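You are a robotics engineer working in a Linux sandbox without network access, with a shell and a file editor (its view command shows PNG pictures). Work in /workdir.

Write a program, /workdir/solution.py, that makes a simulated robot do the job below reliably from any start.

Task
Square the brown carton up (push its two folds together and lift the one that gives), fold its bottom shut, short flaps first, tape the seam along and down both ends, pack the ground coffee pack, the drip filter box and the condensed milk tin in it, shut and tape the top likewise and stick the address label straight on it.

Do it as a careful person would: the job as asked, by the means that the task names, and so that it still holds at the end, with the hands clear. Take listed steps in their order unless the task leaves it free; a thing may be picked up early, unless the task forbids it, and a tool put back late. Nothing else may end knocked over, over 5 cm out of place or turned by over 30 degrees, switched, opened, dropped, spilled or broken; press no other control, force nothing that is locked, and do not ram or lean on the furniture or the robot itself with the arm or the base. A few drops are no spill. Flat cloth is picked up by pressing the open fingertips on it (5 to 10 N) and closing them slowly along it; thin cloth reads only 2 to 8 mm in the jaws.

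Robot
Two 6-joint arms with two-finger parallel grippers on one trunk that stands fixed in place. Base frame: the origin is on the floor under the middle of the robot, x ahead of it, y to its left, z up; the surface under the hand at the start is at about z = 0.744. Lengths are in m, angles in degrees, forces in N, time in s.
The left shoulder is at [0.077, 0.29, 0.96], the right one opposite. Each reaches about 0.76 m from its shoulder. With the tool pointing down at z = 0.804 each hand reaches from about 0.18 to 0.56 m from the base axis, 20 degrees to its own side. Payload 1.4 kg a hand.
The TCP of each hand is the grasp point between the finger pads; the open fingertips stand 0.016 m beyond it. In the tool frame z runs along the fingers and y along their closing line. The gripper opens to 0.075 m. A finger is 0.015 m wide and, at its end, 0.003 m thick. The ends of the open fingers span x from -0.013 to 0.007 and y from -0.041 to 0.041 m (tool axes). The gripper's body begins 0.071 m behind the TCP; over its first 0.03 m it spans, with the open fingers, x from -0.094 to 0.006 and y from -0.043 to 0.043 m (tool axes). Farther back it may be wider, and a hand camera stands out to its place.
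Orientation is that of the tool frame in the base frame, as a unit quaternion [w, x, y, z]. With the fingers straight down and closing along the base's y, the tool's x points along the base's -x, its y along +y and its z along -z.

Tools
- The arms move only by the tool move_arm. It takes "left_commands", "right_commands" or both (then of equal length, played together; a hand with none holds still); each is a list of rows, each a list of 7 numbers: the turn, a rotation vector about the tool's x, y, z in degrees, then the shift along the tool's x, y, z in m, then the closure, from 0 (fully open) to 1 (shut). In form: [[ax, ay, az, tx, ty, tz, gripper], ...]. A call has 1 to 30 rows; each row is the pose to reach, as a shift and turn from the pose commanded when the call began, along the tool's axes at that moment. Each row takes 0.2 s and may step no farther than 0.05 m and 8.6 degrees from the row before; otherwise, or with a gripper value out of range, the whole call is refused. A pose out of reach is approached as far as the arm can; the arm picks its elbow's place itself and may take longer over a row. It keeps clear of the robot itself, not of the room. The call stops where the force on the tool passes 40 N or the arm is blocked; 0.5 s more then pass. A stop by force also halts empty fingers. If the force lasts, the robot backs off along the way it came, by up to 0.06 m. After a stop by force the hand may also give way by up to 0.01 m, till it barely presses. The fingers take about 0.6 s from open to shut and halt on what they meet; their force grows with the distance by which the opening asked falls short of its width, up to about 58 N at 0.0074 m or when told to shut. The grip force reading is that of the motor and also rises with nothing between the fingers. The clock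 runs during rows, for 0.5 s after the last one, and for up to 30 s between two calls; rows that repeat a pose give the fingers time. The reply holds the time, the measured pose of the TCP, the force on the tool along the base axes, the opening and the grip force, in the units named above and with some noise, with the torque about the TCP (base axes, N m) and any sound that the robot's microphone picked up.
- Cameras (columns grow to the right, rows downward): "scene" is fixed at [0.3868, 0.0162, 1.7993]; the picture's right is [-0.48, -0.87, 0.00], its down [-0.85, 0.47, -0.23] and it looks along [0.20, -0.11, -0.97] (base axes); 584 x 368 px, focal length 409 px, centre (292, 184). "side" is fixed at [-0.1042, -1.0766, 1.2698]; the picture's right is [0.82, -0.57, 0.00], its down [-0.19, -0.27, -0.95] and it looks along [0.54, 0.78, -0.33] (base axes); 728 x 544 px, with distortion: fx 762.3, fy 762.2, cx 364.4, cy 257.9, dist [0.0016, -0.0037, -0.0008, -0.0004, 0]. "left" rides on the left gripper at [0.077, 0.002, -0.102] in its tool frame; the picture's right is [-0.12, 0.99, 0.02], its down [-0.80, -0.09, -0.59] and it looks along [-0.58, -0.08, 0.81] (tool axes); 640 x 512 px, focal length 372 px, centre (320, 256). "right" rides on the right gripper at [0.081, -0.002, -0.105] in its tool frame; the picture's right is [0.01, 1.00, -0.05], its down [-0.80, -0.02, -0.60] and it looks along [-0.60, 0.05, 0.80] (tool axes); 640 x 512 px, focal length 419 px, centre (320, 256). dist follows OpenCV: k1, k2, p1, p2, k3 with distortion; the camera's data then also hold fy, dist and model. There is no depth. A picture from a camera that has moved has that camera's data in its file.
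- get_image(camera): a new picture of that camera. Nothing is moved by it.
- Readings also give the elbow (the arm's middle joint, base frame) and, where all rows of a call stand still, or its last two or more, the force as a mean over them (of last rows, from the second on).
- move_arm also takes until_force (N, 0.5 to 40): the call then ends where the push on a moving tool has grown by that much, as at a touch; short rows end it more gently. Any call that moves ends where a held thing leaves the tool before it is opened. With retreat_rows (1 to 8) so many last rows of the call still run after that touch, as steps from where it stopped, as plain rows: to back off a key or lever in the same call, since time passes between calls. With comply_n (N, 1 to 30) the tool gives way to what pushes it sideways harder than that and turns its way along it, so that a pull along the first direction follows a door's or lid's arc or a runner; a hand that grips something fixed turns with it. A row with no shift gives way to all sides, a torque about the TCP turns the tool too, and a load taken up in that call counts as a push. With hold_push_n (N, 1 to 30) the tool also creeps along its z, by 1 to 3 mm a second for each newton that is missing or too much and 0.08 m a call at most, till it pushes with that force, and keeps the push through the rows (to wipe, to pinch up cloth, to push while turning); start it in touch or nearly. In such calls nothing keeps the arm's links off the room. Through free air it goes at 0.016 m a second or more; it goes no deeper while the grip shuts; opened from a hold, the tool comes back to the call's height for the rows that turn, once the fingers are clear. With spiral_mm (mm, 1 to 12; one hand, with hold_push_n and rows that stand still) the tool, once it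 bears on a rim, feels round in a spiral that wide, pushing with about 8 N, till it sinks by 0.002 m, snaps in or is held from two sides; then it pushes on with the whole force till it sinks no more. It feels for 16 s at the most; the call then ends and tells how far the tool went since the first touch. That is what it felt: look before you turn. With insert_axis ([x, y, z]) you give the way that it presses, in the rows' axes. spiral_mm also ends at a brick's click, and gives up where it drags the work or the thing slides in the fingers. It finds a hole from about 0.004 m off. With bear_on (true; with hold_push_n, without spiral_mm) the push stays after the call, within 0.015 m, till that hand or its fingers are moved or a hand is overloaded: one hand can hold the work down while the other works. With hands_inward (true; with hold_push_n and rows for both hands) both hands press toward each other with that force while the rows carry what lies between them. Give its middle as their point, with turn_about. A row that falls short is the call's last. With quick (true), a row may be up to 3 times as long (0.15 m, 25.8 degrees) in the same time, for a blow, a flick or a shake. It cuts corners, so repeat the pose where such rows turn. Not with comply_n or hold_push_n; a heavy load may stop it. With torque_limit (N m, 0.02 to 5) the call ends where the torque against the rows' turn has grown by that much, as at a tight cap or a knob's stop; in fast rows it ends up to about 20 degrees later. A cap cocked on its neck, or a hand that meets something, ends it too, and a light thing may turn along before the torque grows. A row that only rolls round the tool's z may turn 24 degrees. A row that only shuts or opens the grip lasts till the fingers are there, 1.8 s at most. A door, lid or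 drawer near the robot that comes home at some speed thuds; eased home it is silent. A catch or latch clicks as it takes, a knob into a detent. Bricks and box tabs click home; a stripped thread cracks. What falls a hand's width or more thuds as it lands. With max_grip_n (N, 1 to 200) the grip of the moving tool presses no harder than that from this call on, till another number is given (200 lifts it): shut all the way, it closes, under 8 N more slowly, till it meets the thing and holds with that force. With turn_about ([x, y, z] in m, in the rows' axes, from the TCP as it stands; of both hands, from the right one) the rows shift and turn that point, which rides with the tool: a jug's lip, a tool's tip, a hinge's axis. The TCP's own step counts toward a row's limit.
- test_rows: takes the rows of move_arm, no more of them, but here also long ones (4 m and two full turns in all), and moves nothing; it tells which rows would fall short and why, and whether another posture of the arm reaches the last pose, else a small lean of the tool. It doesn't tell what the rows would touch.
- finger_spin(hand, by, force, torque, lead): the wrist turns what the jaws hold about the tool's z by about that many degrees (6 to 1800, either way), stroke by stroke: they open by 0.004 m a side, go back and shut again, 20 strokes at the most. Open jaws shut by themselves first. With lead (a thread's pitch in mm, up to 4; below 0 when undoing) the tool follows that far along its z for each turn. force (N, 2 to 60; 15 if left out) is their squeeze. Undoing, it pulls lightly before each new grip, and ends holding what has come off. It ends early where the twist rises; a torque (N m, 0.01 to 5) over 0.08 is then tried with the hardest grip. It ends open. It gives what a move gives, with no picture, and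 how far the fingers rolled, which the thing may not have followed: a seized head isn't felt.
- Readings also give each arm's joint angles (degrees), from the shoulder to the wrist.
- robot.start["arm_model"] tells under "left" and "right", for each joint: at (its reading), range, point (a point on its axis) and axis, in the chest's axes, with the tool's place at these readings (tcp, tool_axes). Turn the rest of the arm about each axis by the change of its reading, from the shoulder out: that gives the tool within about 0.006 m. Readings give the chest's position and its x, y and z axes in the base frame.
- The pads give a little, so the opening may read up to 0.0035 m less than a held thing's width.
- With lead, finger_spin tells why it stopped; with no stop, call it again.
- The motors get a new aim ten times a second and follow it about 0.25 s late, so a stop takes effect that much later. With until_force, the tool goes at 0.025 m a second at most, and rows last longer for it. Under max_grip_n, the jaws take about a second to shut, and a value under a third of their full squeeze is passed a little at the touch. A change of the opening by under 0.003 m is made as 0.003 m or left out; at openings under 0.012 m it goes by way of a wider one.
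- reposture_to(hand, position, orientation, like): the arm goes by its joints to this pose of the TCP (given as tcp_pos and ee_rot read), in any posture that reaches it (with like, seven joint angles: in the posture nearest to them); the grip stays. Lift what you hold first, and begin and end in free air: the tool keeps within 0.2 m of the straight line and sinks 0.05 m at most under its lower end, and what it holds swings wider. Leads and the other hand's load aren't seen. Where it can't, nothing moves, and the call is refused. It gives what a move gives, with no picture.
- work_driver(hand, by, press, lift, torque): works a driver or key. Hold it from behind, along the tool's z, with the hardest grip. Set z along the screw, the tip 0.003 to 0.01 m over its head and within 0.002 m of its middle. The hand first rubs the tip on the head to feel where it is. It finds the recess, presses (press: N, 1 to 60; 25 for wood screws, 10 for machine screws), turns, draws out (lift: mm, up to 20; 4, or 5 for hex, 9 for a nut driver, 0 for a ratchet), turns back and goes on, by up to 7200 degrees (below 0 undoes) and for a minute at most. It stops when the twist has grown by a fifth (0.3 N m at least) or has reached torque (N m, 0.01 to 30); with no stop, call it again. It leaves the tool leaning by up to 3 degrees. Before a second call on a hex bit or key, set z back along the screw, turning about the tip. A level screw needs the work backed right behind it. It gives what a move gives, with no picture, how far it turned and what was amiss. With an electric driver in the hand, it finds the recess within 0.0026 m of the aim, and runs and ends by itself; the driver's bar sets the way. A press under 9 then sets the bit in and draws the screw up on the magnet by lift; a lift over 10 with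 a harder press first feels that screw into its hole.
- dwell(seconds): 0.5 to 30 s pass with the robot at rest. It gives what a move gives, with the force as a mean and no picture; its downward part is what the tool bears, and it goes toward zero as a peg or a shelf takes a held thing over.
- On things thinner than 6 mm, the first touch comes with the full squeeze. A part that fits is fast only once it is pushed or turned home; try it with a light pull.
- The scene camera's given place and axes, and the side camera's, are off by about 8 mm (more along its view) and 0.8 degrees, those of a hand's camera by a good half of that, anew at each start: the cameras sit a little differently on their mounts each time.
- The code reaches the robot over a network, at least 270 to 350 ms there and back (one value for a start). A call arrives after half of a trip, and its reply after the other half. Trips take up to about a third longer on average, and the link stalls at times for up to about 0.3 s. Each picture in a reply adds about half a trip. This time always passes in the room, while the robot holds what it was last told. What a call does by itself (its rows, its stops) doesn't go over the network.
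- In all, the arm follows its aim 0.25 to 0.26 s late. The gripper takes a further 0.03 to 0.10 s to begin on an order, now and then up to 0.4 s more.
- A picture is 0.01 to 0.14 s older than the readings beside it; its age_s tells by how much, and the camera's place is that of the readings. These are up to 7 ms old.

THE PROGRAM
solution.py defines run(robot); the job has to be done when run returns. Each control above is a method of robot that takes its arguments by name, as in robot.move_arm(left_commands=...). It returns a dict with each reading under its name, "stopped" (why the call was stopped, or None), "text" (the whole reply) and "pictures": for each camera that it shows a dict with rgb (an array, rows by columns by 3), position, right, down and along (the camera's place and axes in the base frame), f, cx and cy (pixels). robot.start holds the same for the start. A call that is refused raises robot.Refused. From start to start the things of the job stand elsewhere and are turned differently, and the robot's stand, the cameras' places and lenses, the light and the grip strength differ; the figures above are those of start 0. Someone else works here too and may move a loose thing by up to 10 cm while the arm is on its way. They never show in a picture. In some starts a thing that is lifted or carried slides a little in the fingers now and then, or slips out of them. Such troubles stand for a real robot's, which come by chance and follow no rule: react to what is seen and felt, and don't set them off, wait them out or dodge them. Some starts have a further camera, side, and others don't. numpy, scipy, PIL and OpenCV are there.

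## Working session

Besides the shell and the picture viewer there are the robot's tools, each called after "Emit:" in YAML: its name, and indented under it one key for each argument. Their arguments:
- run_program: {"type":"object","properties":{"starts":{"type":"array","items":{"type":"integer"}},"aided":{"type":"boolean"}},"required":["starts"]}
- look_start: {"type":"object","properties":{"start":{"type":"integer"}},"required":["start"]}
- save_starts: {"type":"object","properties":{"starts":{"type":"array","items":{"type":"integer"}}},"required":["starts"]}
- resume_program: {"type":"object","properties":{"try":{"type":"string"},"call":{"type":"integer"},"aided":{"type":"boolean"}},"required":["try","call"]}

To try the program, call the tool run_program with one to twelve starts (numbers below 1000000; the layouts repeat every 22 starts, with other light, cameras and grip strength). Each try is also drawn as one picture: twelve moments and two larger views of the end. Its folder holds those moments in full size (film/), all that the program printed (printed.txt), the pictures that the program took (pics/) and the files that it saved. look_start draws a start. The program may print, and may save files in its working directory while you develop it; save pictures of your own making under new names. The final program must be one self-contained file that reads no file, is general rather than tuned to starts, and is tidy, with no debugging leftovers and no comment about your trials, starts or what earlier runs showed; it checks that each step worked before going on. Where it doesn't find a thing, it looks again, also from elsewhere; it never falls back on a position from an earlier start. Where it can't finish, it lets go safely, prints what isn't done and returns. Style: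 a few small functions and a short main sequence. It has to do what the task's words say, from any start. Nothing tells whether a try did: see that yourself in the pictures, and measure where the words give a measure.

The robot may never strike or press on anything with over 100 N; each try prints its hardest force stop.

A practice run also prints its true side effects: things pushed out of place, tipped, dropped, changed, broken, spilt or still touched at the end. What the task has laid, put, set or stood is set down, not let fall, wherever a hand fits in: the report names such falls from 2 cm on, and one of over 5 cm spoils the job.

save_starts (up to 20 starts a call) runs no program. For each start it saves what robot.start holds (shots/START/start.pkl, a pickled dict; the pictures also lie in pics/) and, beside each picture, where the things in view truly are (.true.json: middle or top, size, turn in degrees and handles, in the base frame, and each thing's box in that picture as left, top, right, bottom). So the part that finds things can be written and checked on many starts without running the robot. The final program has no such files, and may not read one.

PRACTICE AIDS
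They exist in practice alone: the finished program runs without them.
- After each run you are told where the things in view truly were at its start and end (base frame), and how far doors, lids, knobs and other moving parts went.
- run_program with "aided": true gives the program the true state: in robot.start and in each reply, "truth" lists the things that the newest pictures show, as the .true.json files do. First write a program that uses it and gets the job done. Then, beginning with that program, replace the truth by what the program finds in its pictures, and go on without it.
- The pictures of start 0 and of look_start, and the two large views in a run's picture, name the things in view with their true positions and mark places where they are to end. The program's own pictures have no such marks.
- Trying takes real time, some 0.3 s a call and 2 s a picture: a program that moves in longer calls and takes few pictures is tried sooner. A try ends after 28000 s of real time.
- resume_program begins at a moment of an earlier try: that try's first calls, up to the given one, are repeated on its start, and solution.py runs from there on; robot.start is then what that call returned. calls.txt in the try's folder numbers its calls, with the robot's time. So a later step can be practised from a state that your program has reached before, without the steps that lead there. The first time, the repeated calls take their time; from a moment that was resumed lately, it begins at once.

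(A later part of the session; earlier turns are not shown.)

Emit:
run_program:
  starts: [178,179,180,181,182,183,184,185,186,187,188,189]

```text
start 178: the program ran to its end; ended at 1310 s after 645 calls; force stops 0; side effects: none; picture: runs/090_start178/film.png
truly, at the start (base frame, m): brown carton middle [0.457, -0.057, 0.737], turned -83.0 degrees; ground coffee pack middle [0.344, 0.247, 0.758], turned 87.0 degrees; brown carton inside top [0.413, -0.063, 0.814], turned -83.0 degrees; drip filter box middle [0.437, 0.111, 0.772], turned -14.0 degrees; condensed milk tin middle [0.489, 0.271, 0.764], turned -115.0 degrees; address label middle [0.594, 0.145, 0.81], turned -108.0 degrees; brown carton front bottom flap middle [0.369, -0.069, 0.737], turned to 0.0 degrees (shut 90.0, open 0.0); brown carton left bottom flap middle [0.369, -0.033, 0.744], turned to 0.0 degrees (shut 90.0, open 0.0); brown carton back bottom flap middle [0.388, -0.217, 0.746], turned to 0.0 degrees (shut 90.0, open 0.0); brown carton right bottom flap middle [0.397, -0.252, 0.74], turned to -0.0 degrees (shut 90.0, open 0.0); brown carton left wall middle [0.453, -0.022, 0.744], turned to 2.0 degrees (shut 90.0, open 0.0); brown carton back wall middle [0.476, -0.206, 0.746], turned to 178.0 degrees (shut 90.0, open 0.0); brown carton right wall middle [0.481, -0.241, 0.74], turned to 2.0 degrees (shut 90.0, open 0.0); brown carton left top flap middle [0.537, -0.012, 0.744], turned to 0.0 degrees (shut 90.0, open 0.0); brown carton front top flap middle [0.545, -0.046, 0.737], turned to 0.0 degrees (shut 90.0, open 0.0); label feeder middle [0.619, 0.137, 0.773], turned -108.0 degrees
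truly, at the end (base frame, m): brown carton middle [0.48, -0.155, 0.788], turned -98.0 degrees; ground coffee pack middle [0.45, -0.16, 0.765], turned -97.0 degrees; brown carton inside top [0.404, -0.144, 0.743], turned -98.0 degrees; drip filter box middle [0.377, -0.081, 0.779], turned -98.0 degrees; condensed milk tin middle [0.369, -0.152, 0.769], turned 154.0 degrees; address label middle [0.437, -0.142, 0.841], turned 173.0 degrees; brown carton right top flap middle [0.394, -0.218, 0.835], turned to 89.9 degrees (shut 90.0, open 0.0); brown carton back top flap middle [0.365, -0.14, 0.838], turned to 90.2 degrees (shut 90.0, open 0.0); brown carton right wall middle [0.388, -0.256, 0.788], turned to 89.7 degrees (shut 90.0, open 0.0); brown carton back wall middle [0.327, -0.135, 0.788], turned to 90.3 degrees (shut 90.0, open 0.0); brown carton front top flap middle [0.442, -0.15, 0.838], turned to 90.2 degrees (shut 90.0, open 0.0); brown carton right bottom flap middle [0.394, -0.218, 0.741], turned to 89.7 degrees (shut 90.0, open 0.0); brown carton left top flap middle [0.414, -0.072, 0.835], turned to 89.9 degrees (shut 90.0, open 0.0)
truly, parts that move: brown carton front bottom flap turns from 90 (shut) to 0 (open) degrees: 0 at the start, -1.5 to 90.3 on the way, 90 at the end; brown carton left bottom flap turns from 90 (shut) to 0 (open) degrees: 0 at the start, 0 to 99.5 on the way, 89.7 at the end; brown carton back bottom flap turns from 90 (shut) to 0 (open) degrees: 0 at the start, -11 to 90.3 on the way, 90 at the end; brown carton right bottom flap turns from 90 (shut) to 0 (open) degrees: -0 at the start, -0 to 90 on the way, 89.7 at the end; brown carton left wall turns from 90 (shut) to 0 (open) degrees: 2 at the start, 2 to 135 on the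 way, 89.7 at the end; brown carton back wall turns from 90 (shut) to 0 (open) degrees: 178 at the start, 45 to 178 on the way, 90.3 at the end; brown carton right wall turns from 90 (shut) to 0 (open) degrees: 2 at the start, 2 to 135 on the way, 89.7 at the end; brown carton left top flap turns from 90 (shut) to 0 (open) degrees: 0 at the start, 0 to 103.7 on the way, 89.9 at the end

start 179: the program ran to its end; ended at 1262 s after 634 calls; force stops 0; side effects: none; picture: runs/090_start179/film.png
truly, at the start (base frame, m): brown carton middle [0.365, -0.091, 0.751], turned -83.0 degrees; ground coffee pack middle [0.311, 0.262, 0.77], turned -73.0 degrees; brown carton inside top [0.32, -0.096, 0.827], turned -83.0 degrees; drip filter box middle [0.309, 0.133, 0.784], turned -24.0 degrees; condensed milk tin middle [0.382, 0.287, 0.777], turned -39.0 degrees; address label middle [0.615, 0.224, 0.824], turned -56.0 degrees; brown carton left bottom flap middle [0.276, -0.066, 0.757], turned to 0.0 degrees (shut 90.0, open 0.0); brown carton front bottom flap middle [0.276, -0.102, 0.751], turned to 0.0 degrees (shut 90.0, open 0.0); brown carton left wall middle [0.36, -0.056, 0.757], turned to 2.0 degrees (shut 90.0, open 0.0); brown carton left top flap middle [0.445, -0.046, 0.757], turned to 0.0 degrees (shut 90.0, open 0.0); brown carton front top flap middle [0.453, -0.08, 0.751], turned to 0.0 degrees (shut 90.0, open 0.0); brown carton back bottom flap middle [0.295, -0.251, 0.76], turned to 0.0 degrees (shut 90.0, open 0.0); brown carton back wall middle [0.383, -0.24, 0.76], turned to 178.0 degrees (shut 90.0, open 0.0); brown carton right bottom flap middle [0.303, -0.285, 0.753], turned to -0.0 degrees (shut 90.0, open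 0.0); brown carton right wall middle [0.387, -0.275, 0.753], turned to 2.0 degrees (shut 90.0, open 0.0); brown carton back top flap middle [0.471, -0.229, 0.76], turned to 0.0 degrees (shut 90.0, open 0.0)
truly, at the end (base frame, m): brown carton middle [0.511, -0.135, 0.801], turned -98.0 degrees; ground coffee pack middle [0.474, -0.136, 0.777], turned 82.0 degrees; brown carton inside top [0.435, -0.125, 0.757], turned -98.0 degrees; drip filter box middle [0.4, -0.057, 0.791], turned 171.0 degrees; condensed milk tin middle [0.392, -0.131, 0.783], turned -158.0 degrees; address label middle [0.463, -0.132, 0.854], turned 170.0 degrees; brown carton right top flap middle [0.424, -0.198, 0.848], turned to 89.9 degrees (shut 90.0, open 0.0); brown carton right wall middle [0.419, -0.236, 0.801], turned to 89.4 degrees (shut 90.0, open 0.0); brown carton back top flap middle [0.396, -0.121, 0.852], turned to 90.2 degrees (shut 90.0, open 0.0); brown carton back wall middle [0.359, -0.115, 0.801], turned to 90.6 degrees (shut 90.0, open 0.0); brown carton front top flap middle [0.473, -0.13, 0.852], turned to 90.2 degrees (shut 90.0, open 0.0); brown carton right bottom flap middle [0.424, -0.198, 0.754], turned to 89.7 degrees (shut 90.0, open 0.0)
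truly, parts that move: brown carton left bottom flap turns from 90 (shut) to 0 (open) degrees: 0 at the start, 0 to 92.8 on the way, 89.7 at the end; brown carton front bottom flap turns from 90 (shut) to 0 (open) degrees: 0 at the start, -1.5 to 90.3 on the way, 90 at the end; brown carton left wall turns from 90 (shut) to 0 (open) degrees: 2 at the start, 2 to 135 on the way, 89.4 at the end; brown carton left top flap turns from 90 (shut) to 0 (open) degrees: 0 at the start, -0.4 to 95 on the way, 89.9 at the end; brown carton front top flap turns from 90 (shut) to 0 (open) degrees: 0 at the start, -11.8 to 90.3 on the way, 90.2 at the end; brown carton back bottom flap turns from 90 (shut) to 0 (open) degrees: 0 at the start, -11.5 to 90.3 on the way, 90 at the end; brown carton back wall turns from 90 (shut) to 0 (open) degrees: 178 at the start, 45 to 178 on the way, 90.6 at the end; brown carton right bottom flap turns from 90 (shut) to 0 (open) degrees: -0 at the start, -0 to 90 on the way, 89.7 at the end

start 180: the program ran to its end; ended at 1370 s after 678 calls; force stops 0; side effects: none; picture: runs/090_start180/film.png
truly, at the start (base frame, m): brown carton middle [0.413, -0.104, 0.744], turned -91.0 degrees; ground coffee pack middle [0.312, 0.158, 0.762], turned -53.0 degrees; brown carton inside top [0.368, -0.103, 0.821], turned -91.0 degrees; drip filter box middle [0.447, 0.066, 0.775], turned 153.0 degrees; condensed milk tin middle [0.528, 0.267, 0.773], turned 47.0 degrees; address label middle [0.578, 0.123, 0.817], turned -92.0 degrees; brown carton left bottom flap middle [0.328, -0.068, 0.75], turned to 0.0 degrees (shut 90.0, open 0.0); brown carton front bottom flap middle [0.324, -0.103, 0.744], turned to 0.0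 degrees (shut 90.0, open 0.0); brown carton left wall middle [0.413, -0.069, 0.75], turned to 2.0 degrees (shut 90.0, open 0.0); brown carton back bottom flap middle [0.321, -0.253, 0.753], turned to 0.0 degrees (shut 90.0, open 0.0); brown carton right bottom flap middle [0.325, -0.288, 0.747], turned to -0.0 degrees (shut 90.0, open 0.0); brown carton back wall middle [0.41, -0.254, 0.753], turned to 178.0 degrees (shut 90.0, open 0.0); brown carton left top flap middle [0.498, -0.07, 0.75], turned to 0.0 degrees (shut 90.0, open 0.0); label feeder middle [0.604, 0.122, 0.78], turned -92.0 degrees; brown carton front top flap middle [0.501, -0.106, 0.744], turned to 0.0 degrees (shut 90.0, open 0.0); brown carton right wall middle [0.41, -0.289, 0.747], turned to 2.0 degrees (shut 90.0, open 0.0)
truly, at the end (base frame, m): brown carton middle [0.496, -0.202, 0.795], turned -51.0 degrees; ground coffee pack middle [0.467, -0.227, 0.769], turned -52.0 degrees; brown carton inside top [0.436, -0.25, 0.75], turned -51.0 degrees; drip filter box middle [0.369, -0.22, 0.783], turned 40.0 degrees; condensed milk tin middle [0.415, -0.284, 0.778], turned -46.0 degrees; address label middle [0.456, -0.225, 0.847], turned -141.0 degrees; brown carton back top flap middle [0.406, -0.275, 0.845], turned to 90.1 degrees (shut 90.0, open 0.0); brown carton back wall middle [0.377, -0.299, 0.795], turned to 90.4 degrees (shut 90.0, open 0.0); brown carton left top flap middle [0.39, -0.193, 0.841], turned to 89.8 degrees (shut 90.0, open 0.0); brown carton right top flap middle [0.482, -0.308, 0.841], turned to 89.8 degrees (shut 90.0, open 0.0); brown carton front top flap middle [0.466, -0.226, 0.845], turned to 90.1 degrees (shut 90.0, open 0.0); brown carton left wall middle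 [0.366, -0.164, 0.795], turned to 89.6 degrees (shut 90.0, open 0.0); brown carton back bottom flap middle [0.406, -0.275, 0.744], turned to 90.0 degrees (shut 90.0, open 0.0); brown carton right wall middle [0.506, -0.338, 0.795], turned to 89.6 degrees (shut 90.0, open 0.0); brown carton left bottom flap middle [0.39, -0.193, 0.748], turned to 89.7 degrees (shut 90.0, open 0.0)
truly, parts that move: brown carton left bottom flap turns from 90 (shut) to 0 (open) degrees: 0 at the start, 0 to 93.4 on the way, 89.7 at the end; brown carton front bottom flap turns from 90 (shut) to 0 (open) degrees: 0 at the start, -0.7 to 90.3 on the way, 90 at the end; brown carton left wall turns from 90 (shut) to 0 (open) degrees: 2 at the start, 2 to 135 on the way, 89.6 at the end; brown carton back bottom flap turns from 90 (shut) to 0 (open) degrees: 0 at the start, -11.7 to 90.3 on the way, 90 at the end; brown carton right bottom flap turns from 90 (shut) to 0 (open) degrees: -0 at the start, -0 to 90 on the way, 89.7 at the end; brown carton back wall turns from 90 (shut) to 0 (open) degrees: 178 at the start, 45 to 178 on the way, 90.4 at the end; brown carton left top flap turns from 90 (shut) to 0 (open) degrees: 0 at the start, 0 to 97 on the way, 89.8 at the end; brown carton front top flap turns from 90 (shut) to 0 (open) degrees: 0 at the start, -12 to 90.1 on the way, 90.1 at the end

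start 181: the program ran to its end; ended at 1414 s after 731 calls; force stops 0; side effects: none; picture: runs/090_start181/film.png
truly, at the start (base frame, m): ground coffee pack middle [0.433, -0.04, 0.77], turned -178.0 degrees; brown carton inside top [0.392, -0.244, 0.826], turned -117.0 degrees; drip filter box middle [0.602, 0.035, 0.783], turned 174.0 degrees; condensed milk tin middle [0.497, 0.081, 0.775], turned -158.0 degrees; address label middle [0.707, -0.139, 0.823], turned -133.0 degrees; brown carton front bottom flap middle [0.352, -0.224, 0.75], turned to 0.0 degrees (shut 90.0, open 0.0); brown carton left bottom flap middle [0.372, -0.194, 0.756], turned to 0.0 degrees (shut 90.0, open 0.0); brown carton back bottom flap middle [0.284, -0.357, 0.759], turned to 0.0 degrees (shut 90.0, open 0.0); brown carton left wall middle [0.448, -0.233, 0.756], turned to 2.0 degrees (shut 90.0, open 0.0); brown carton back wall middle [0.364, -0.398, 0.759], turned to 178.0 degrees (shut 90.0, open 0.0); brown carton right wall middle [0.348, -0.429, 0.752], turned to 2.0 degrees (shut 90.0, open 0.0); brown carton left top flap middle [0.523, -0.271, 0.756], turned to 0.0 degrees (shut 90.0, open 0.0); brown carton front top flap middle [0.511, -0.304, 0.75], turned to 0.0 degrees (shut 90.0, open 0.0); brown carton back top flap middle [0.443, -0.438, 0.759], turned to 0.0 degrees (shut 90.0, open 0.0); brown carton right top flap middle [0.423, -0.467, 0.752], turned to -0.0 degrees (shut 90.0, open 0.0); red tape gun middle [0.196, -0.513, 0.777], turned -16.0 degrees
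truly, at the end (base frame, m): brown carton middle [0.515, -0.195, 0.8], turned -51.0 degrees; ground coffee pack middle [0.483, -0.214, 0.778], turned 129.0 degrees; brown carton inside top [0.455, -0.243, 0.756], turned -51.0 degrees; drip filter box middle [0.384, -0.221, 0.79], turned 39.0 degrees; condensed milk tin middle [0.432, -0.277, 0.78], turned 113.0 degrees; address label middle [0.48, -0.225, 0.853], turned -140.0 degrees; brown carton back top flap middle [0.424, -0.267, 0.851], turned to 90.1 degrees (shut 90.0, open 0.0); brown carton back wall middle [0.395, -0.291, 0.8], turned to 90.1 degrees (shut 90.0, open 0.0); brown carton left top flap middle [0.409, -0.186, 0.847], turned to 89.8 degrees (shut 90.0, open 0.0); red tape gun middle [0.197, -0.516, 0.777], turned -16.0 degrees; brown carton right top flap middle [0.501, -0.301, 0.847], turned to 89.8 degrees (shut 90.0, open 0.0); brown carton front top flap middle [0.485, -0.219, 0.851], turned to 89.6 degrees (shut 90.0, open 0.0); brown carton left wall middle [0.385, -0.156, 0.8], turned to 89.9 degrees (shut 90.0, open 0.0); brown carton back bottom flap middle [0.424, -0.267, 0.75], turned to 90.0 degrees (shut 90.0, open 0.0); brown carton right wall middle [0.524, -0.331, 0.8], turned to 89.9 degrees (shut 90.0, open 0.0); brown carton left bottom flap middle [0.409, -0.186, 0.753], turned to 89.7 degrees (shut 90.0, open 0.0)
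truly, parts that move: brown carton front bottom flap turns from 90 (shut) to 0 (open) degrees: 0 at the start, -0.2 to 90.3 on the way, 90 at the end; brown carton left bottom flap turns from 90 (shut) to 0 (open) degrees: 0 at the start, 0 to 90.7 on the way, 89.7 at the end; brown carton back bottom flap turns from 90 (shut) to 0 (open) degrees: 0 at the start, -12.1 to 90 on the way, 90 at the end; brown carton left wall turns from 90 (shut) to 0 (open) degrees: 2 at the start, 2 to 135 on the way, 89.9 at the end; brown carton back wall turns from 90 (shut) to 0 (open) degrees: 178 at the start, 45 to 178 on the way, 90.1 at the end; brown carton right wall turns from 90 (shut) to 0 (open) degrees: 2 at the start, 2 to 135 on the way, 89.9 at the end; brown carton left top flap turns from 90 (shut) to 0 (open) degrees: 0 at the start, -0.4 to 91.8 on the way, 89.8 at the end; brown carton front top flap turns from 90 (shut) to 0 (open) degrees: 0 at the start, -12.5 to 89.6 on the way, 89.6 at the end

start 182: the program ran to its end; ended at 2103 s after 984 calls; force stops 0; side effects: none; picture: runs/090_start182/film.png
truly, at the start (base frame, m): brown carton middle [0.434, -0.053, 0.744], turned -111.0 degrees; ground coffee pack middle [0.393, 0.255, 0.764], turned -136.0 degrees; brown carton inside top [0.392, -0.037, 0.821], turned -111.0 degrees; drip filter box middle [0.435, 0.117, 0.777], turned -115.0 degrees; condensed milk tin middle [0.488, 0.223, 0.771], turned 74.0 degrees; address label middle [0.583, 0.144, 0.817], turned -93.0 degrees; brown carton back bottom flap middle [0.298, -0.162, 0.753], turned to 0.0 degrees (shut 90.0, open 0.0); brown carton back wall middle [0.381, -0.193, 0.753], turned to 178.0 degrees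 (shut 90.0, open 0.0); brown carton front bottom flap middle [0.351, -0.022, 0.744], turned to 0.0 degrees (shut 90.0, open 0.0); brown carton right bottom flap middle [0.289, -0.196, 0.747], turned to -0.0 degrees (shut 90.0, open 0.0); brown carton left bottom flap middle [0.367, 0.01, 0.75], turned to 0.0 degrees (shut 90.0, open 0.0); brown carton right wall middle [0.368, -0.226, 0.747], turned to 2.0 degrees (shut 90.0, open 0.0); brown carton left wall middle [0.447, -0.02, 0.75], turned to 2.0 degrees (shut 90.0, open 0.0); brown carton back top flap middle [0.464, -0.225, 0.753], turned to 0.0 degrees (shut 90.0, open 0.0); brown carton right top flap middle [0.448, -0.256, 0.747], turned to -0.0 degrees (shut 90.0, open 0.0); brown carton front top flap middle [0.517, -0.085, 0.744], turned to 0.0 degrees (shut 90.0, open 0.0)
truly, at the end (base frame, m): brown carton middle [0.481, -0.133, 0.795], turned -68.0 degrees; ground coffee pack middle [0.449, -0.149, 0.771], turned 111.0 degrees; brown carton inside top [0.41, -0.162, 0.75], turned -68.0 degrees; drip filter box middle [0.348, -0.118, 0.784], turned 110.0 degrees; condensed milk tin middle [0.381, -0.186, 0.776], turned 76.0 degrees; address label middle [0.436, -0.143, 0.847], turned -157.0 degrees; brown carton back top flap middle [0.374, -0.176, 0.845], turned to 90.1 degrees (shut 90.0, open 0.0); brown carton right top flap middle [0.438, -0.23, 0.842], turned to 89.8 degrees (shut 90.0, open 0.0); brown carton back wall middle [0.339, -0.191, 0.795], turned to 90.0 degrees (shut 90.0, open 0.0); brown carton right wall middle [0.452, -0.265, 0.795], turned to 90.0 degrees (shut 90.0, open 0.0); brown carton front top flap middle [0.446, -0.147, 0.845], turned to 90.0 degrees (shut 90.0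, open 0.0); brown carton left top flap middle [0.382, -0.094, 0.842], turned to 89.8 degrees (shut 90.0, open 0.0); red tape gun middle [0.437, -0.469, 0.771], turned 33.0 degrees; brown carton back bottom flap middle [0.374, -0.176, 0.744], turned to 90.0 degrees (shut 90.0, open 0.0); brown carton right bottom flap middle [0.438, -0.23, 0.748], turned to 89.7 degrees (shut 90.0, open 0.0); brown carton left wall middle [0.367, -0.058, 0.795], turned to 90.0 degrees (shut 90.0, open 0.0)
truly, parts that move: brown carton back bottom flap turns from 90 (shut) to 0 (open) degrees: 0 at the start, -11.1 to 90.3 on the way, 90 at the end; brown carton back wall turns from 90 (shut) to 0 (open) degrees: 178 at the start, 45 to 178 on the way, 90 at the end; brown carton front bottom flap turns from 90 (shut) to 0 (open) degrees: 0 at the start, -0.5 to 90.3 on the way, 90 at the end; brown carton right bottom flap turns from 90 (shut) to 0 (open) degrees: -0 at the start, -0 to 90 on the way, 89.7 at the end; brown carton left bottom flap turns from 90 (shut) to 0 (open) degrees: 0 at the start, 0 to 94.5 on the way, 89.7 at the end; brown carton right wall turns from 90 (shut) to 0 (open) degrees: 2 at the start, 2 to 135 on the way, 90 at the end; brown carton left wall turns from 90 (shut) to 0 (open) degrees: 2 at the start, 2 to 135 on the way, 90 at the end; brown carton back top flap turns from 90 (shut) to 0 (open) degrees: 0 at the start, -8.7 to 90.3 on the way, 90.1 at the end

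start 183: the program ran to its end; ended at 1310 s after 660 calls; force stops 0; side effects: none; picture: runs/090_start183/film.png
truly, at the start (base frame, m): brown carton middle [0.494, -0.155, 0.748], turned -97.0 degrees; ground coffee pack middle [0.479, 0.101, 0.767], turned 92.0 degrees; brown carton inside top [0.45, -0.149, 0.824], turned -97.0 degrees; drip filter box middle [0.531, 0.204, 0.779], turned 179.0 degrees; condensed milk tin middle [0.62, 0.028, 0.777], turned -51.0 degrees; address label middle [0.677, 0.175, 0.821], turned -96.0 degrees; brown carton front bottom flap middle [0.406, -0.143, 0.748], turned to 0.0 degrees (shut 90.0, open 0.0); brown carton left bottom flap middle [0.414, -0.109, 0.754], turned to 0.0 degrees (shut 90.0, open 0.0); brown carton back bottom flap middle [0.387, -0.292, 0.757], turned to 0.0 degrees (shut 90.0, open 0.0); brown carton right bottom flap middle [0.386, -0.327, 0.75], turned to -0.0 degrees (shut 90.0, open 0.0); brown carton left wall middle [0.499, -0.12, 0.754], turned to 2.0 degrees (shut 90.0, open 0.0); brown carton back wall middle [0.475, -0.303, 0.757], turned to 178.0 degrees (shut 90.0, open 0.0); brown carton right wall middle [0.47, -0.338, 0.75], turned to 2.0 degrees (shut 90.0, open 0.0); brown carton left top flap middle [0.583, -0.131, 0.754], turned to 0.0 degrees (shut 90.0, open 0.0); brown carton front top flap middle [0.582, -0.166, 0.748], turned to 0.0 degrees (shut 90.0, open 0.0); brown carton back top flap middle [0.563, -0.315, 0.757], turned to 0.0 degrees (shut 90.0, open 0.0)
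truly, at the end (base frame, m): brown carton middle [0.499, -0.203, 0.798], turned -52.0 degrees; ground coffee pack middle [0.469, -0.229, 0.774], turned -52.0 degrees; brown carton inside top [0.438, -0.25, 0.754], turned -52.0 degrees; drip filter box middle [0.37, -0.219, 0.787], turned 125.0 degrees; condensed milk tin middle [0.414, -0.281, 0.783], turned 173.0 degrees; address label middle [0.46, -0.228, 0.851], turned -142.0 degrees; brown carton back top flap middle [0.408, -0.274, 0.849], turned to 90.1 degrees (shut 90.0, open 0.0); brown carton back wall middle [0.378, -0.297, 0.798], turned to 90.4 degrees (shut 90.0, open 0.0); brown carton left top flap middle [0.394, -0.192, 0.845], turned to 89.8 degrees (shut 90.0, open 0.0); brown carton right top flap middle [0.483, -0.308, 0.845], turned to 89.8 degrees (shut 90.0, open 0.0); brown carton front top flap middle [0.469, -0.226, 0.849], turned to 90.1 degrees (shut 90.0, open 0.0); brown carton left wall middle [0.37, -0.161, 0.798], turned to 89.6 degrees (shut 90.0, open 0.0); brown carton back bottom flap middle [0.408, -0.274, 0.748], turned to 90.0 degrees (shut 90.0, open 0.0); brown carton right wall middle [0.507, -0.339, 0.798], turned to 89.6 degrees (shut 90.0, open 0.0); brown carton left bottom flap middle [0.394, -0.192, 0.751], turned to 89.7 degrees (shut 90.0, open 0.0)
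truly, parts that move: brown carton front bottom flap turns from 90 (shut) to 0 (open) degrees: 0 at the start, -0.3 to 90.3 on the way, 90 at the end; brown carton left bottom flap turns from 90 (shut) to 0 (open) degrees: 0 at the start, 0 to 99.6 on the way, 89.7 at the end; brown carton back bottom flap turns from 90 (shut) to 0 (open) degrees: 0 at the start, -12.5 to 90.3 on the way, 90 at the end; brown carton right bottom flap turns from 90 (shut) to 0 (open) degrees: -0 at the start, -0 to 99.8 on the way, 89.7 at the end; brown carton left wall turns from 90 (shut) to 0 (open) degrees: 2 at the start, 2 to 135 on the way, 89.6 at the end; brown carton back wall turns from 90 (shut) to 0 (open) degrees: 178 at the start, 45 to 178 on the way, 90.4 at the end; brown carton right wall turns from 90 (shut) to 0 (open) degrees: 2 at the start, 2 to 135 on the way, 89.6 at the end; brown carton left top flap turns from 90 (shut) to 0 (open) degrees: 0 at the start, 0 to 93.5 on the way, 89.8 at the end

start 184: the program ran to its end; ended at 1397 s after 667 calls; force stops 0; side effects: none; picture: runs/090_start184/film.png
truly, at the start (base frame, m): brown carton middle [0.494, -0.217, 0.743], turned -44.0 degrees; ground coffee pack middle [0.449, 0.185, 0.764], turned 105.0 degrees; brown carton inside top [0.463, -0.249, 0.819], turned -44.0 degrees; drip filter box middle [0.461, 0.002, 0.776], turned 32.0 degrees; condensed milk tin middle [0.573, 0.234, 0.772], turned 58.0 degrees; address label middle [0.608, 0.057, 0.816], turned -123.0 degrees; brown carton left bottom flap middle [0.41, -0.254, 0.749], turned to 0.0 degrees (shut 90.0, open 0.0); brown carton left wall middle [0.469, -0.193, 0.749], turned to 2.0 degrees (shut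 90.0, open 0.0); brown carton front bottom flap middle [0.433, -0.281, 0.743], turned to 0.0 degrees (shut 90.0, open 0.0); brown carton left top flap middle [0.528, -0.132, 0.749], turned to 0.0 degrees (shut 90.0, open 0.0); brown carton front top flap middle [0.556, -0.153, 0.743], turned to 0.0 degrees (shut 90.0, open 0.0); label feeder middle [0.63, 0.043, 0.778], turned -123.0 degrees; brown carton back bottom flap middle [0.541, -0.385, 0.752], turned to 0.0 degrees (shut 90.0, open 0.0); brown carton back wall middle [0.602, -0.321, 0.752], turned to 178.0 degrees (shut 90.0, open 0.0); brown carton right bottom flap middle [0.569, -0.407, 0.745], turned to -0.0 degrees (shut 90.0, open 0.0); brown carton back top flap middle [0.664, -0.257, 0.752], turned to 0.0 degrees (shut 90.0, open 0.0)
truly, at the end (base frame, m): brown carton middle [0.498, -0.193, 0.793], turned -50.0 degrees; ground coffee pack middle [0.471, -0.215, 0.771], turned -50.0 degrees; brown carton inside top [0.439, -0.242, 0.749], turned -50.0 degrees; drip filter box middle [0.368, -0.217, 0.784], turned -49.0 degrees; condensed milk tin middle [0.417, -0.278, 0.778], turned 55.0 degrees; address label middle [0.461, -0.22, 0.846], turned -138.0 degrees; brown carton back top flap middle [0.41, -0.268, 0.844], turned to 90.2 degrees (shut 90.0, open 0.0); brown carton back wall middle [0.381, -0.292, 0.793], turned to 90.5 degrees (shut 90.0, open 0.0); brown carton left top flap middle [0.392, -0.186, 0.84], turned to 89.9 degrees (shut 90.0, open 0.0); brown carton right top flap middle [0.486, -0.299, 0.84], turned to 89.9 degrees (shut 90.0, open 0.0); brown carton front top flap middle [0.468, -0.217, 0.844], turned to 90.2 degrees (shut 90.0, open 0.0); brown carton left wall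 middle [0.367, -0.157, 0.793], turned to 89.5 degrees (shut 90.0, open 0.0); brown carton back bottom flap middle [0.41, -0.268, 0.743], turned to 90.0 degrees (shut 90.0, open 0.0); brown carton right wall middle [0.511, -0.328, 0.793], turned to 89.5 degrees (shut 90.0, open 0.0); brown carton left bottom flap middle [0.392, -0.186, 0.746], turned to 89.7 degrees (shut 90.0, open 0.0)
truly, parts that move: brown carton left bottom flap turns from 90 (shut) to 0 (open) degrees: 0 at the start, 0 to 92.3 on the way, 89.7 at the end; brown carton left wall turns from 90 (shut) to 0 (open) degrees: 2 at the start, 2 to 135 on the way, 89.5 at the end; brown carton front bottom flap turns from 90 (shut) to 0 (open) degrees: 0 at the start, -0.8 to 90.3 on the way, 90 at the end; brown carton left top flap turns from 90 (shut) to 0 (open) degrees: 0 at the start, 0 to 96.6 on the way, 89.9 at the end; brown carton front top flap turns from 90 (shut) to 0 (open) degrees: 0 at the start, -12.7 to 90.3 on the way, 90.2 at the end; brown carton back bottom flap turns from 90 (shut) to 0 (open) degrees: 0 at the start, -12.3 to 90.3 on the way, 90 at the end; brown carton back wall turns from 90 (shut) to 0 (open) degrees: 178 at the start, 45 to 178 on the way, 90.5 at the end; brown carton right bottom flap turns from 90 (shut) to 0 (open) degrees: -0 at the start, -0 to 90 on the way, 89.7 at the end

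start 185: the program ran to its end; ended at 1354 s after 656 calls; force stops 0; side effects: none; picture: runs/090_start185/film.png
truly, at the start (base frame, m): brown carton middle [0.434, -0.158, 0.737], turned -31.0 degrees; ground coffee pack middle [0.395, 0.114, 0.755], turned 49.0 degrees; brown carton inside top [0.411, -0.196, 0.814], turned -31.0 degrees; drip filter box middle [0.522, 0.237, 0.768], turned -166.0 degrees; condensed milk tin middle [0.648, 0.287, 0.766], turned 24.0 degrees; address label middle [0.629, 0.093, 0.811], turned -80.0 degrees; brown carton left bottom flap middle [0.361, -0.213, 0.744], turned to 0.0 degrees (shut 90.0, open 0.0); brown carton left wall middle [0.404, -0.14, 0.744], turned to 2.0 degrees (shut 90.0, open 0.0); brown carton front bottom flap middle [0.389, -0.234, 0.737], turned to 0.0 degrees (shut 90.0, open 0.0); brown carton left top flap middle [0.447, -0.067, 0.744], turned to 0.0 degrees (shut 90.0, open 0.0); brown carton front top flap middle [0.479, -0.081, 0.737], turned to 0.0 degrees (shut 90.0, open 0.0); brown carton back bottom flap middle [0.518, -0.311, 0.747], turned to 0.0 degrees (shut 90.0, open 0.0); brown carton back wall middle [0.563, -0.234, 0.747], turned to 178.0 degrees (shut 90.0, open 0.0); brown carton right bottom flap middle [0.55, -0.325, 0.74], turned to -0.0 degrees (shut 90.0, open 0.0); brown carton back top flap middle [0.608, -0.158, 0.747], turned to 0.0 degrees (shut 90.0, open 0.0); red tape gun middle [0.475, -0.449, 0.765], turned -50.0 degrees
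truly, at the end (base frame, m): brown carton middle [0.512, -0.079, 0.788], turned -81.0 degrees; ground coffee pack middle [0.474, -0.086, 0.763], turned -82.0 degrees; brown carton inside top [0.436, -0.092, 0.744], turned -81.0 degrees; drip filter box middle [0.391, -0.033, 0.775], turned 9.0 degrees; condensed milk tin middle [0.397, -0.109, 0.771], turned -74.0 degrees; address label middle [0.468, -0.083, 0.841], turned -171.0 degrees; brown carton right top flap middle [0.448, -0.165, 0.835], turned to 89.8 degrees (shut 90.0, open 0.0); brown carton back top flap middle [0.398, -0.099, 0.839], turned to 90.1 degrees (shut 90.0, open 0.0); brown carton right wall middle [0.454, -0.203, 0.788], turned to 89.6 degrees (shut 90.0, open 0.0); brown carton back wall middle [0.36, -0.105, 0.788], turned to 90.4 degrees (shut 90.0, open 0.0)
truly, parts that move: brown carton left bottom flap turns from 90 (shut) to 0 (open) degrees: 0 at the start, 0 to 93.7 on the way, 89.7 at the end; brown carton left wall turns from 90 (shut) to 0 (open) degrees: 2 at the start, 2 to 135 on the way, 89.6 at the end; brown carton front bottom flap turns from 90 (shut) to 0 (open) degrees: 0 at the start, -1.5 to 90.3 on the way, 90 at the end; brown carton left top flap turns from 90 (shut) to 0 (open) degrees: 0 at the start, 0 to 108.8 on the way, 89.8 at the end; brown carton front top flap turns from 90 (shut) to 0 (open) degrees: 0 at the start, -12.4 to 90.1 on the way, 90.1 at the end; brown carton back bottom flap turns from 90 (shut) to 0 (open) degrees: 0 at the start, -11.7 to 90.3 on the way, 90 at the end; brown carton back wall turns from 90 (shut) to 0 (open) degrees: 178 at the start, 45 to 178 on the way, 90.4 at the end; brown carton right bottom flap turns from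 90 (shut) to 0 (open) degrees: -0 at the start, -0 to 90 on the way, 89.7 at the end

start 186: the program ran to its end; ended at 1326 s after 665 calls; force stops 0; side effects: none; picture: runs/090_start186/film.png
truly, at the start (base frame, m): brown carton middle [0.413, 0.036, 0.738], turned -72.0 degrees; ground coffee pack middle [0.295, 0.343, 0.756], turned 103.0 degrees; brown carton inside top [0.371, 0.023, 0.814], turned -72.0 degrees; drip filter box middle [0.357, 0.188, 0.767], turned 4.0 degrees; condensed milk tin middle [0.413, 0.403, 0.763], turned 115.0 degrees; address label middle [0.564, 0.277, 0.811], turned -87.0 degrees; brown carton left bottom flap middle [0.322, 0.044, 0.744], turned to 0.0 degrees (shut 90.0, open 0.0); brown carton front bottom flap middle [0.328, 0.009, 0.738], turned to 0.0 degrees (shut 90.0, open 0.0); brown carton left wall middle [0.403, 0.07, 0.744], turned to 2.0 degrees (shut 90.0, open 0.0); brown carton back bottom flap middle [0.374, -0.134, 0.747], turned to 0.0 degrees (shut 90.0, open 0.0); brown carton right bottom flap middle [0.388, -0.166, 0.74], turned to -0.0 degrees (shut 90.0, open 0.0); brown carton back wall middle [0.459, -0.107, 0.747], turned to 178.0 degrees (shut 90.0, open 0.0); brown carton left top flap middle [0.483, 0.095, 0.744], turned to 0.0 degrees (shut 90.0, open 0.0); brown carton right wall middle [0.469, -0.14, 0.74], turned to 2.0 degrees (shut 90.0, open 0.0); brown carton front top flap middle [0.498, 0.063, 0.738], turned to 0.0 degrees (shut 90.0, open 0.0); label feeder middle [0.59, 0.279, 0.773], turned -87.0 degrees
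truly, at the end (base frame, m): brown carton middle [0.513, -0.091, 0.788], turned -101.0 degrees; ground coffee pack middle [0.479, -0.095, 0.764], turned -104.0 degrees; brown carton inside top [0.438, -0.076, 0.744], turned -101.0 degrees; drip filter box middle [0.416, -0.011, 0.775], turned -103.0 degrees; condensed milk tin middle [0.402, -0.081, 0.769], turned 18.0 degrees; address label middle [0.471, -0.086, 0.841], turned 168.0 degrees; brown carton right top flap middle [0.424, -0.149, 0.835], turned to 89.9 degrees (shut 90.0, open 0.0); brown carton right wall middle [0.417, -0.187, 0.788], turned to 89.5 degrees (shut 90.0, open 0.0); brown carton back top flap middle [0.399, -0.07, 0.839], turned to 90.2 degrees (shut 90.0, open 0.0); red tape gun middle [0.481, -0.345, 0.765], turned -9.0 degrees
truly, parts that move: brown carton left bottom flap turns from 90 (shut) to 0 (open) degrees: 0 at the start, 0 to 98.9 on the way, 89.7 at the end; brown carton front bottom flap turns from 90 (shut) to 0 (open) degrees: 0 at the start, -1.2 to 90.3 on the way, 90 at the end; brown carton left wall turns from 90 (shut) to 0 (open) degrees: 2 at the start, 2 to 135 on the way, 89.5 at the end; brown carton back bottom flap turns from 90 (shut) to 0 (open) degrees: 0 at the start, -11 to 90 on the way, 90 at the end; brown carton right bottom flap turns from 90 (shut) to 0 (open) degrees: -0 at the start, -0 to 90 on the way, 89.7 at the end; brown carton back wall turns from 90 (shut) to 0 (open) degrees: 178 at the start, 45 to 178 on the way, 90.5 at the end; brown carton left top flap turns from 90 (shut) to 0 (open) degrees: 0 at the start, 0 to 101.7 on the way, 89.9 at the end; brown carton right wall turns from 90 (shut) to 0 (open) degrees: 2 at the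 start, 2 to 135 on the way, 89.5 at the end

start 187: the program ran to its end; ended at 1349 s after 694 calls; force stops 0; side effects: none; picture: runs/090_start187/film.png
truly, at the start (base frame, m): brown carton middle [0.456, -0.176, 0.734], turned -5.0 degrees; ground coffee pack middle [0.495, 0.18, 0.755], turned 177.0 degrees; brown carton inside top [0.452, -0.221, 0.811], turned -5.0 degrees; drip filter box middle [0.476, 0.062, 0.769], turned -18.0 degrees; condensed milk tin middle [0.458, 0.314, 0.76], turned -136.0 degrees; address label middle [0.68, 0.145, 0.808], turned -82.0 degrees; brown carton left top flap middle [0.428, -0.089, 0.741], turned to 0.0 degrees (shut 90.0, open 0.0); brown carton left wall middle [0.421, -0.173, 0.741], turned to 2.0 degrees (shut 90.0, open 0.0); brown carton front top flap middle [0.464, -0.088, 0.734], turned to 0.0 degrees (shut 90.0, open 0.0); brown carton left bottom flap middle [0.414, -0.258, 0.741], turned to 0.0 degrees (shut 90.0, open 0.0); brown carton front bottom flap middle [0.449, -0.265, 0.734], turned to 0.0 degrees (shut 90.0, open 0.0); brown carton back wall middle [0.606, -0.189, 0.743], turned to 178.0 degrees (shut 90.0, open 0.0); brown carton back top flap middle [0.613, -0.1, 0.743], turned to 0.0 degrees (shut 90.0, open 0.0); brown carton back bottom flap middle [0.598, -0.278, 0.743], turned to 0.0 degrees (shut 90.0, open 0.0); brown carton right bottom flap middle [0.633, -0.277, 0.737], turned to -0.0 degrees (shut 90.0, open 0.0); label feeder middle [0.705, 0.149, 0.77], turned -82.0 degrees
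truly, at the end (base frame, m): brown carton middle [0.484, -0.137, 0.785], turned -79.0 degrees; ground coffee pack middle [0.45, -0.146, 0.762], turned 100.0 degrees; brown carton inside top [0.409, -0.152, 0.74], turned -79.0 degrees; drip filter box middle [0.36, -0.095, 0.776], turned 101.0 degrees; condensed milk tin middle [0.376, -0.169, 0.766], turned 157.0 degrees; address label middle [0.437, -0.14, 0.838], turned -169.0 degrees; brown carton right top flap middle [0.423, -0.225, 0.832], turned to 89.9 degrees (shut 90.0, open 0.0); brown carton back top flap middle [0.371, -0.16, 0.835], turned to 90.2 degrees (shut 90.0, open 0.0); brown carton back wall middle [0.334, -0.168, 0.785], turned to 90.3 degrees (shut 90.0, open 0.0); brown carton right wall middle [0.431, -0.262, 0.785], turned to 89.7 degrees (shut 90.0, open 0.0); brown carton front top flap middle [0.447, -0.144, 0.835], turned to 90.2 degrees (shut 90.0, open 0.0); brown carton left top flap middle [0.394, -0.08, 0.832], turned to 89.9 degrees (shut 90.0, open 0.0)
truly, parts that move: brown carton left top flap turns from 90 (shut) to 0 (open) degrees: 0 at the start, 0 to 94.2 on the way, 89.9 at the end; brown carton left wall turns from 90 (shut) to 0 (open) degrees: 2 at the start, 2 to 135 on the way, 89.7 at the end; brown carton front top flap turns from 90 (shut) to 0 (open) degrees: 0 at the start, -12.9 to 90.3 on the way, 90.2 at the end; brown carton left bottom flap turns from 90 (shut) to 0 (open) degrees: 0 at the start, -0.1 to 93.9 on the way, 89.7 at the end; brown carton front bottom flap turns from 90 (shut) to 0 (open) degrees: 0 at the start, -1.1 to 90.3 on the way, 90 at the end; brown carton back wall turns from 90 (shut) to 0 (open) degrees: 178 at the start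, 45 to 178 on the way, 90.3 at the end; brown carton back top flap turns from 90 (shut) to 0 (open) degrees: 0 at the start, -4.2 to 90.3 on the way, 90.2 at the end; brown carton back bottom flap turns from 90 (shut) to 0 (open) degrees: 0 at the start, -12.7 to 90.3 on the way, 90 at the end

start 188: the program ran to its end; ended at 1385 s after 705 calls; force stops 0; side effects: none; picture: runs/090_start188/film.png
truly, at the start (base frame, m): ground coffee pack middle [0.596, 0.089, 0.759], turned 24.0 degrees; brown carton inside top [0.437, -0.129, 0.816], turned -129.0 degrees; drip filter box middle [0.512, 0.005, 0.77], turned -18.0 degrees; condensed milk tin middle [0.431, 0.05, 0.768], turned -125.0 degrees; address label middle [0.653, -0.032, 0.812], turned -117.0 degrees; brown carton back bottom flap middle [0.308, -0.218, 0.748], turned to 0.0 degrees (shut 90.0, open 0.0); brown carton back wall middle [0.377, -0.274, 0.748], turned to 178.0 degrees (shut 90.0, open 0.0); brown carton front bottom flap middle [0.403, -0.101, 0.739], turned to 0.0 degrees (shut 90.0, open 0.0); brown carton back top flap middle [0.446, -0.33, 0.748], turned to 0.0 degrees (shut 90.0, open 0.0); brown carton left bottom flap middle [0.428, -0.077, 0.745], turned to 0.0 degrees (shut 90.0, open 0.0); brown carton right top flap middle [0.42, -0.355, 0.741], turned to -0.0 degrees (shut 90.0, open 0.0); brown carton left wall middle [0.494, -0.13, 0.745], turned to 2.0 degrees (shut 90.0, open 0.0); brown carton front top flap middle [0.54, -0.214, 0.739], turned to 0.0 degrees (shut 90.0, open 0.0); brown carton left top flap middle [0.559, -0.184, 0.745], turned to 0.0 degrees (shut 90.0, open 0.0); red tape gun middle [0.214, -0.468, 0.766], turned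 16.0 degrees; leaflet middle [0.577, -0.479, 0.87], turned -131.0 degrees
truly, at the end (base frame, m): brown carton middle [0.488, -0.2, 0.79], turned -53.0 degrees; ground coffee pack middle [0.462, -0.219, 0.766], turned -54.0 degrees; drip filter box middle [0.362, -0.215, 0.777], turned -143.0 degrees; condensed milk tin middle [0.407, -0.275, 0.773], turned 160.0 degrees; address label middle [0.449, -0.226, 0.842], turned -144.0 degrees; brown carton back top flap middle [0.396, -0.269, 0.84], turned to 90.1 degrees (shut 90.0, open 0.0); brown carton back wall middle [0.365, -0.292, 0.789], turned to 90.3 degrees (shut 90.0, open 0.0); red tape gun middle [0.222, -0.468, 0.766], turned 16.0 degrees; brown carton left top flap middle [0.383, -0.187, 0.836], turned to 89.8 degrees (shut 90.0, open 0.0); brown carton right top flap middle [0.471, -0.305, 0.836], turned to 89.8 degrees (shut 90.0, open 0.0); brown carton front top flap middle [0.458, -0.223, 0.84], turned to 89.9 degrees (shut 90.0, open 0.0); brown carton left wall middle [0.36, -0.156, 0.79], turned to 89.7 degrees (shut 90.0, open 0.0); brown carton back bottom flap middle [0.396, -0.269, 0.739], turned to 90.0 degrees (shut 90.0, open 0.0); brown carton right wall middle [0.493, -0.336, 0.79], turned to 89.7 degrees (shut 90.0, open 0.0); brown carton left bottom flap middle [0.383, -0.187, 0.743], turned to 89.7 degrees (shut 90.0, open 0.0)
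truly, parts that move: brown carton back bottom flap turns from 90 (shut) to 0 (open) degrees: 0 at the start, -11.7 to 90 on the way, 90 at the end; brown carton back wall turns from 90 (shut) to 0 (open) degrees: 178 at the start, 45 to 178 on the way, 90.3 at the end; brown carton front bottom flap turns from 90 (shut) to 0 (open) degrees: 0 at the start, -0.5 to 90.3 on the way, 90 at the end; brown carton back top flap turns from 90 (shut) to 0 (open) degrees: 0 at the start, -3.2 to 90.3 on the way, 90.1 at the end; brown carton left bottom flap turns from 90 (shut) to 0 (open) degrees: 0 at the start, 0 to 94.3 on the way, 89.7 at the end; brown carton right top flap turns from 90 (shut) to 0 (open) degrees: -0 at the start, -0 to 90 on the way, 89.8 at the end; brown carton left wall turns from 90 (shut) to 0 (open) degrees: 2 at the start, 2 to 135 on the way, 89.7 at the end; brown carton front top flap turns from 90 (shut) to 0 (open) degrees: 0 at the start, -12.6 to 89.9 on the way, 89.9 at the end

start 189: the program ran to its end; ended at 1386 s after 689 calls; force stops 0; side effects: none; picture: runs/090_start189/film.png
truly, at the start (base frame, m): brown carton middle [0.291, -0.195, 0.737], turned -116.0 degrees; ground coffee pack middle [0.36, -0.034, 0.755], turned -65.0 degrees; brown carton inside top [0.251, -0.175, 0.814], turned -116.0 degrees; drip filter box middle [0.635, 0.054, 0.769], turned 20.0 degrees; condensed milk tin middle [0.455, 0.061, 0.765], turned 61.0 degrees; address label middle [0.618, -0.157, 0.811], turned -129.0 degrees; brown carton left bottom flap middle [0.231, -0.126, 0.744], turned to 0.0 degrees (shut 90.0, open 0.0); brown carton left wall middle [0.307, -0.163, 0.744], turned to 2.0 degrees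 (shut 90.0, open 0.0); brown carton front bottom flap middle [0.212, -0.155, 0.737], turned to 0.0 degrees (shut 90.0, open 0.0); brown carton left top flap middle [0.383, -0.201, 0.744], turned to 0.0 degrees (shut 90.0, open 0.0); brown carton front top flap middle [0.371, -0.234, 0.737], turned to 0.0 degrees (shut 90.0, open 0.0); brown carton back wall middle [0.225, -0.329, 0.747], turned to 178.0 degrees (shut 90.0, open 0.0); brown carton back top flap middle [0.304, -0.369, 0.747], turned to 0.0 degrees (shut 90.0, open 0.0); brown carton right wall middle [0.209, -0.361, 0.74], turned to 2.0 degrees (shut 90.0, open 0.0); brown carton right top flap middle [0.285, -0.398, 0.74], turned to -0.0 degrees (shut 90.0, open 0.0); brown carton back bottom flap middle [0.145, -0.29, 0.747], turned to 0.0 degrees (shut 90.0, open 0.0)
truly, at the end (base frame, m): brown carton middle [0.474, -0.187, 0.788], turned -52.0 degrees; ground coffee pack middle [0.451, -0.21, 0.762], turned 127.0 degrees; brown carton inside top [0.414, -0.235, 0.744], turned -52.0 degrees; drip filter box middle [0.345, -0.205, 0.776], turned -144.0 degrees; condensed milk tin middle [0.391, -0.27, 0.77], turned 29.0 degrees; address label middle [0.431, -0.214, 0.841], turned -141.0 degrees; brown carton back top flap middle [0.384, -0.26, 0.839], turned to 90.2 degrees (shut 90.0, open 0.0); brown carton back wall middle [0.354, -0.283, 0.788], turned to 90.4 degrees (shut 90.0, open 0.0); brown carton left top flap middle [0.369, -0.177, 0.835], turned to 89.9 degrees (shut 90.0, open 0.0); brown carton right top flap middle [0.46, -0.293, 0.835], turned to 89.9 degrees (shut 90.0, open 0.0); brown carton front top flap middle [0.444, -0.211, 0.839], turned to 90.2 degrees (shut 90.0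, open 0.0); brown carton left wall middle [0.345, -0.147, 0.788], turned to 89.6 degrees (shut 90.0, open 0.0); brown carton back bottom flap middle [0.384, -0.26, 0.737], turned to 90.0 degrees (shut 90.0, open 0.0); brown carton right wall middle [0.483, -0.323, 0.788], turned to 89.6 degrees (shut 90.0, open 0.0); red tape gun middle [0.139, -0.581, 0.765], turned -61.0 degrees; brown carton left bottom flap middle [0.369, -0.177, 0.741], turned to 89.7 degrees (shut 90.0, open 0.0)
truly, parts that move: brown carton left bottom flap turns from 90 (shut) to 0 (open) degrees: 0 at the start, 0 to 90.2 on the way, 89.7 at the end; brown carton left wall turns from 90 (shut) to 0 (open) degrees: 2 at the start, 2 to 135 on the way, 89.6 at the end; brown carton front bottom flap turns from 90 (shut) to 0 (open) degrees: 0 at the start, -0.9 to 90.3 on the way, 90 at the end; brown carton left top flap turns from 90 (shut) to 0 (open) degrees: 0 at the start, 0 to 90 on the way, 89.9 at the end; brown carton front top flap turns from 90 (shut) to 0 (open) degrees: 0 at the start, -11.3 to 90.2 on the way, 90.2 at the end; brown carton back wall turns from 90 (shut) to 0 (open) degrees: 178 at the start, 45 to 178 on the way, 90.4 at the end; brown carton back top flap turns from 90 (shut) to 0 (open) degrees: 0 at the start, -3.8 to 90.3 on the way, 90.2 at the end; brown carton right wall turns from 90 (shut) to 0 (open) degrees: 2 at the start, 2 to 135 on the way, 89.6 at the end
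```

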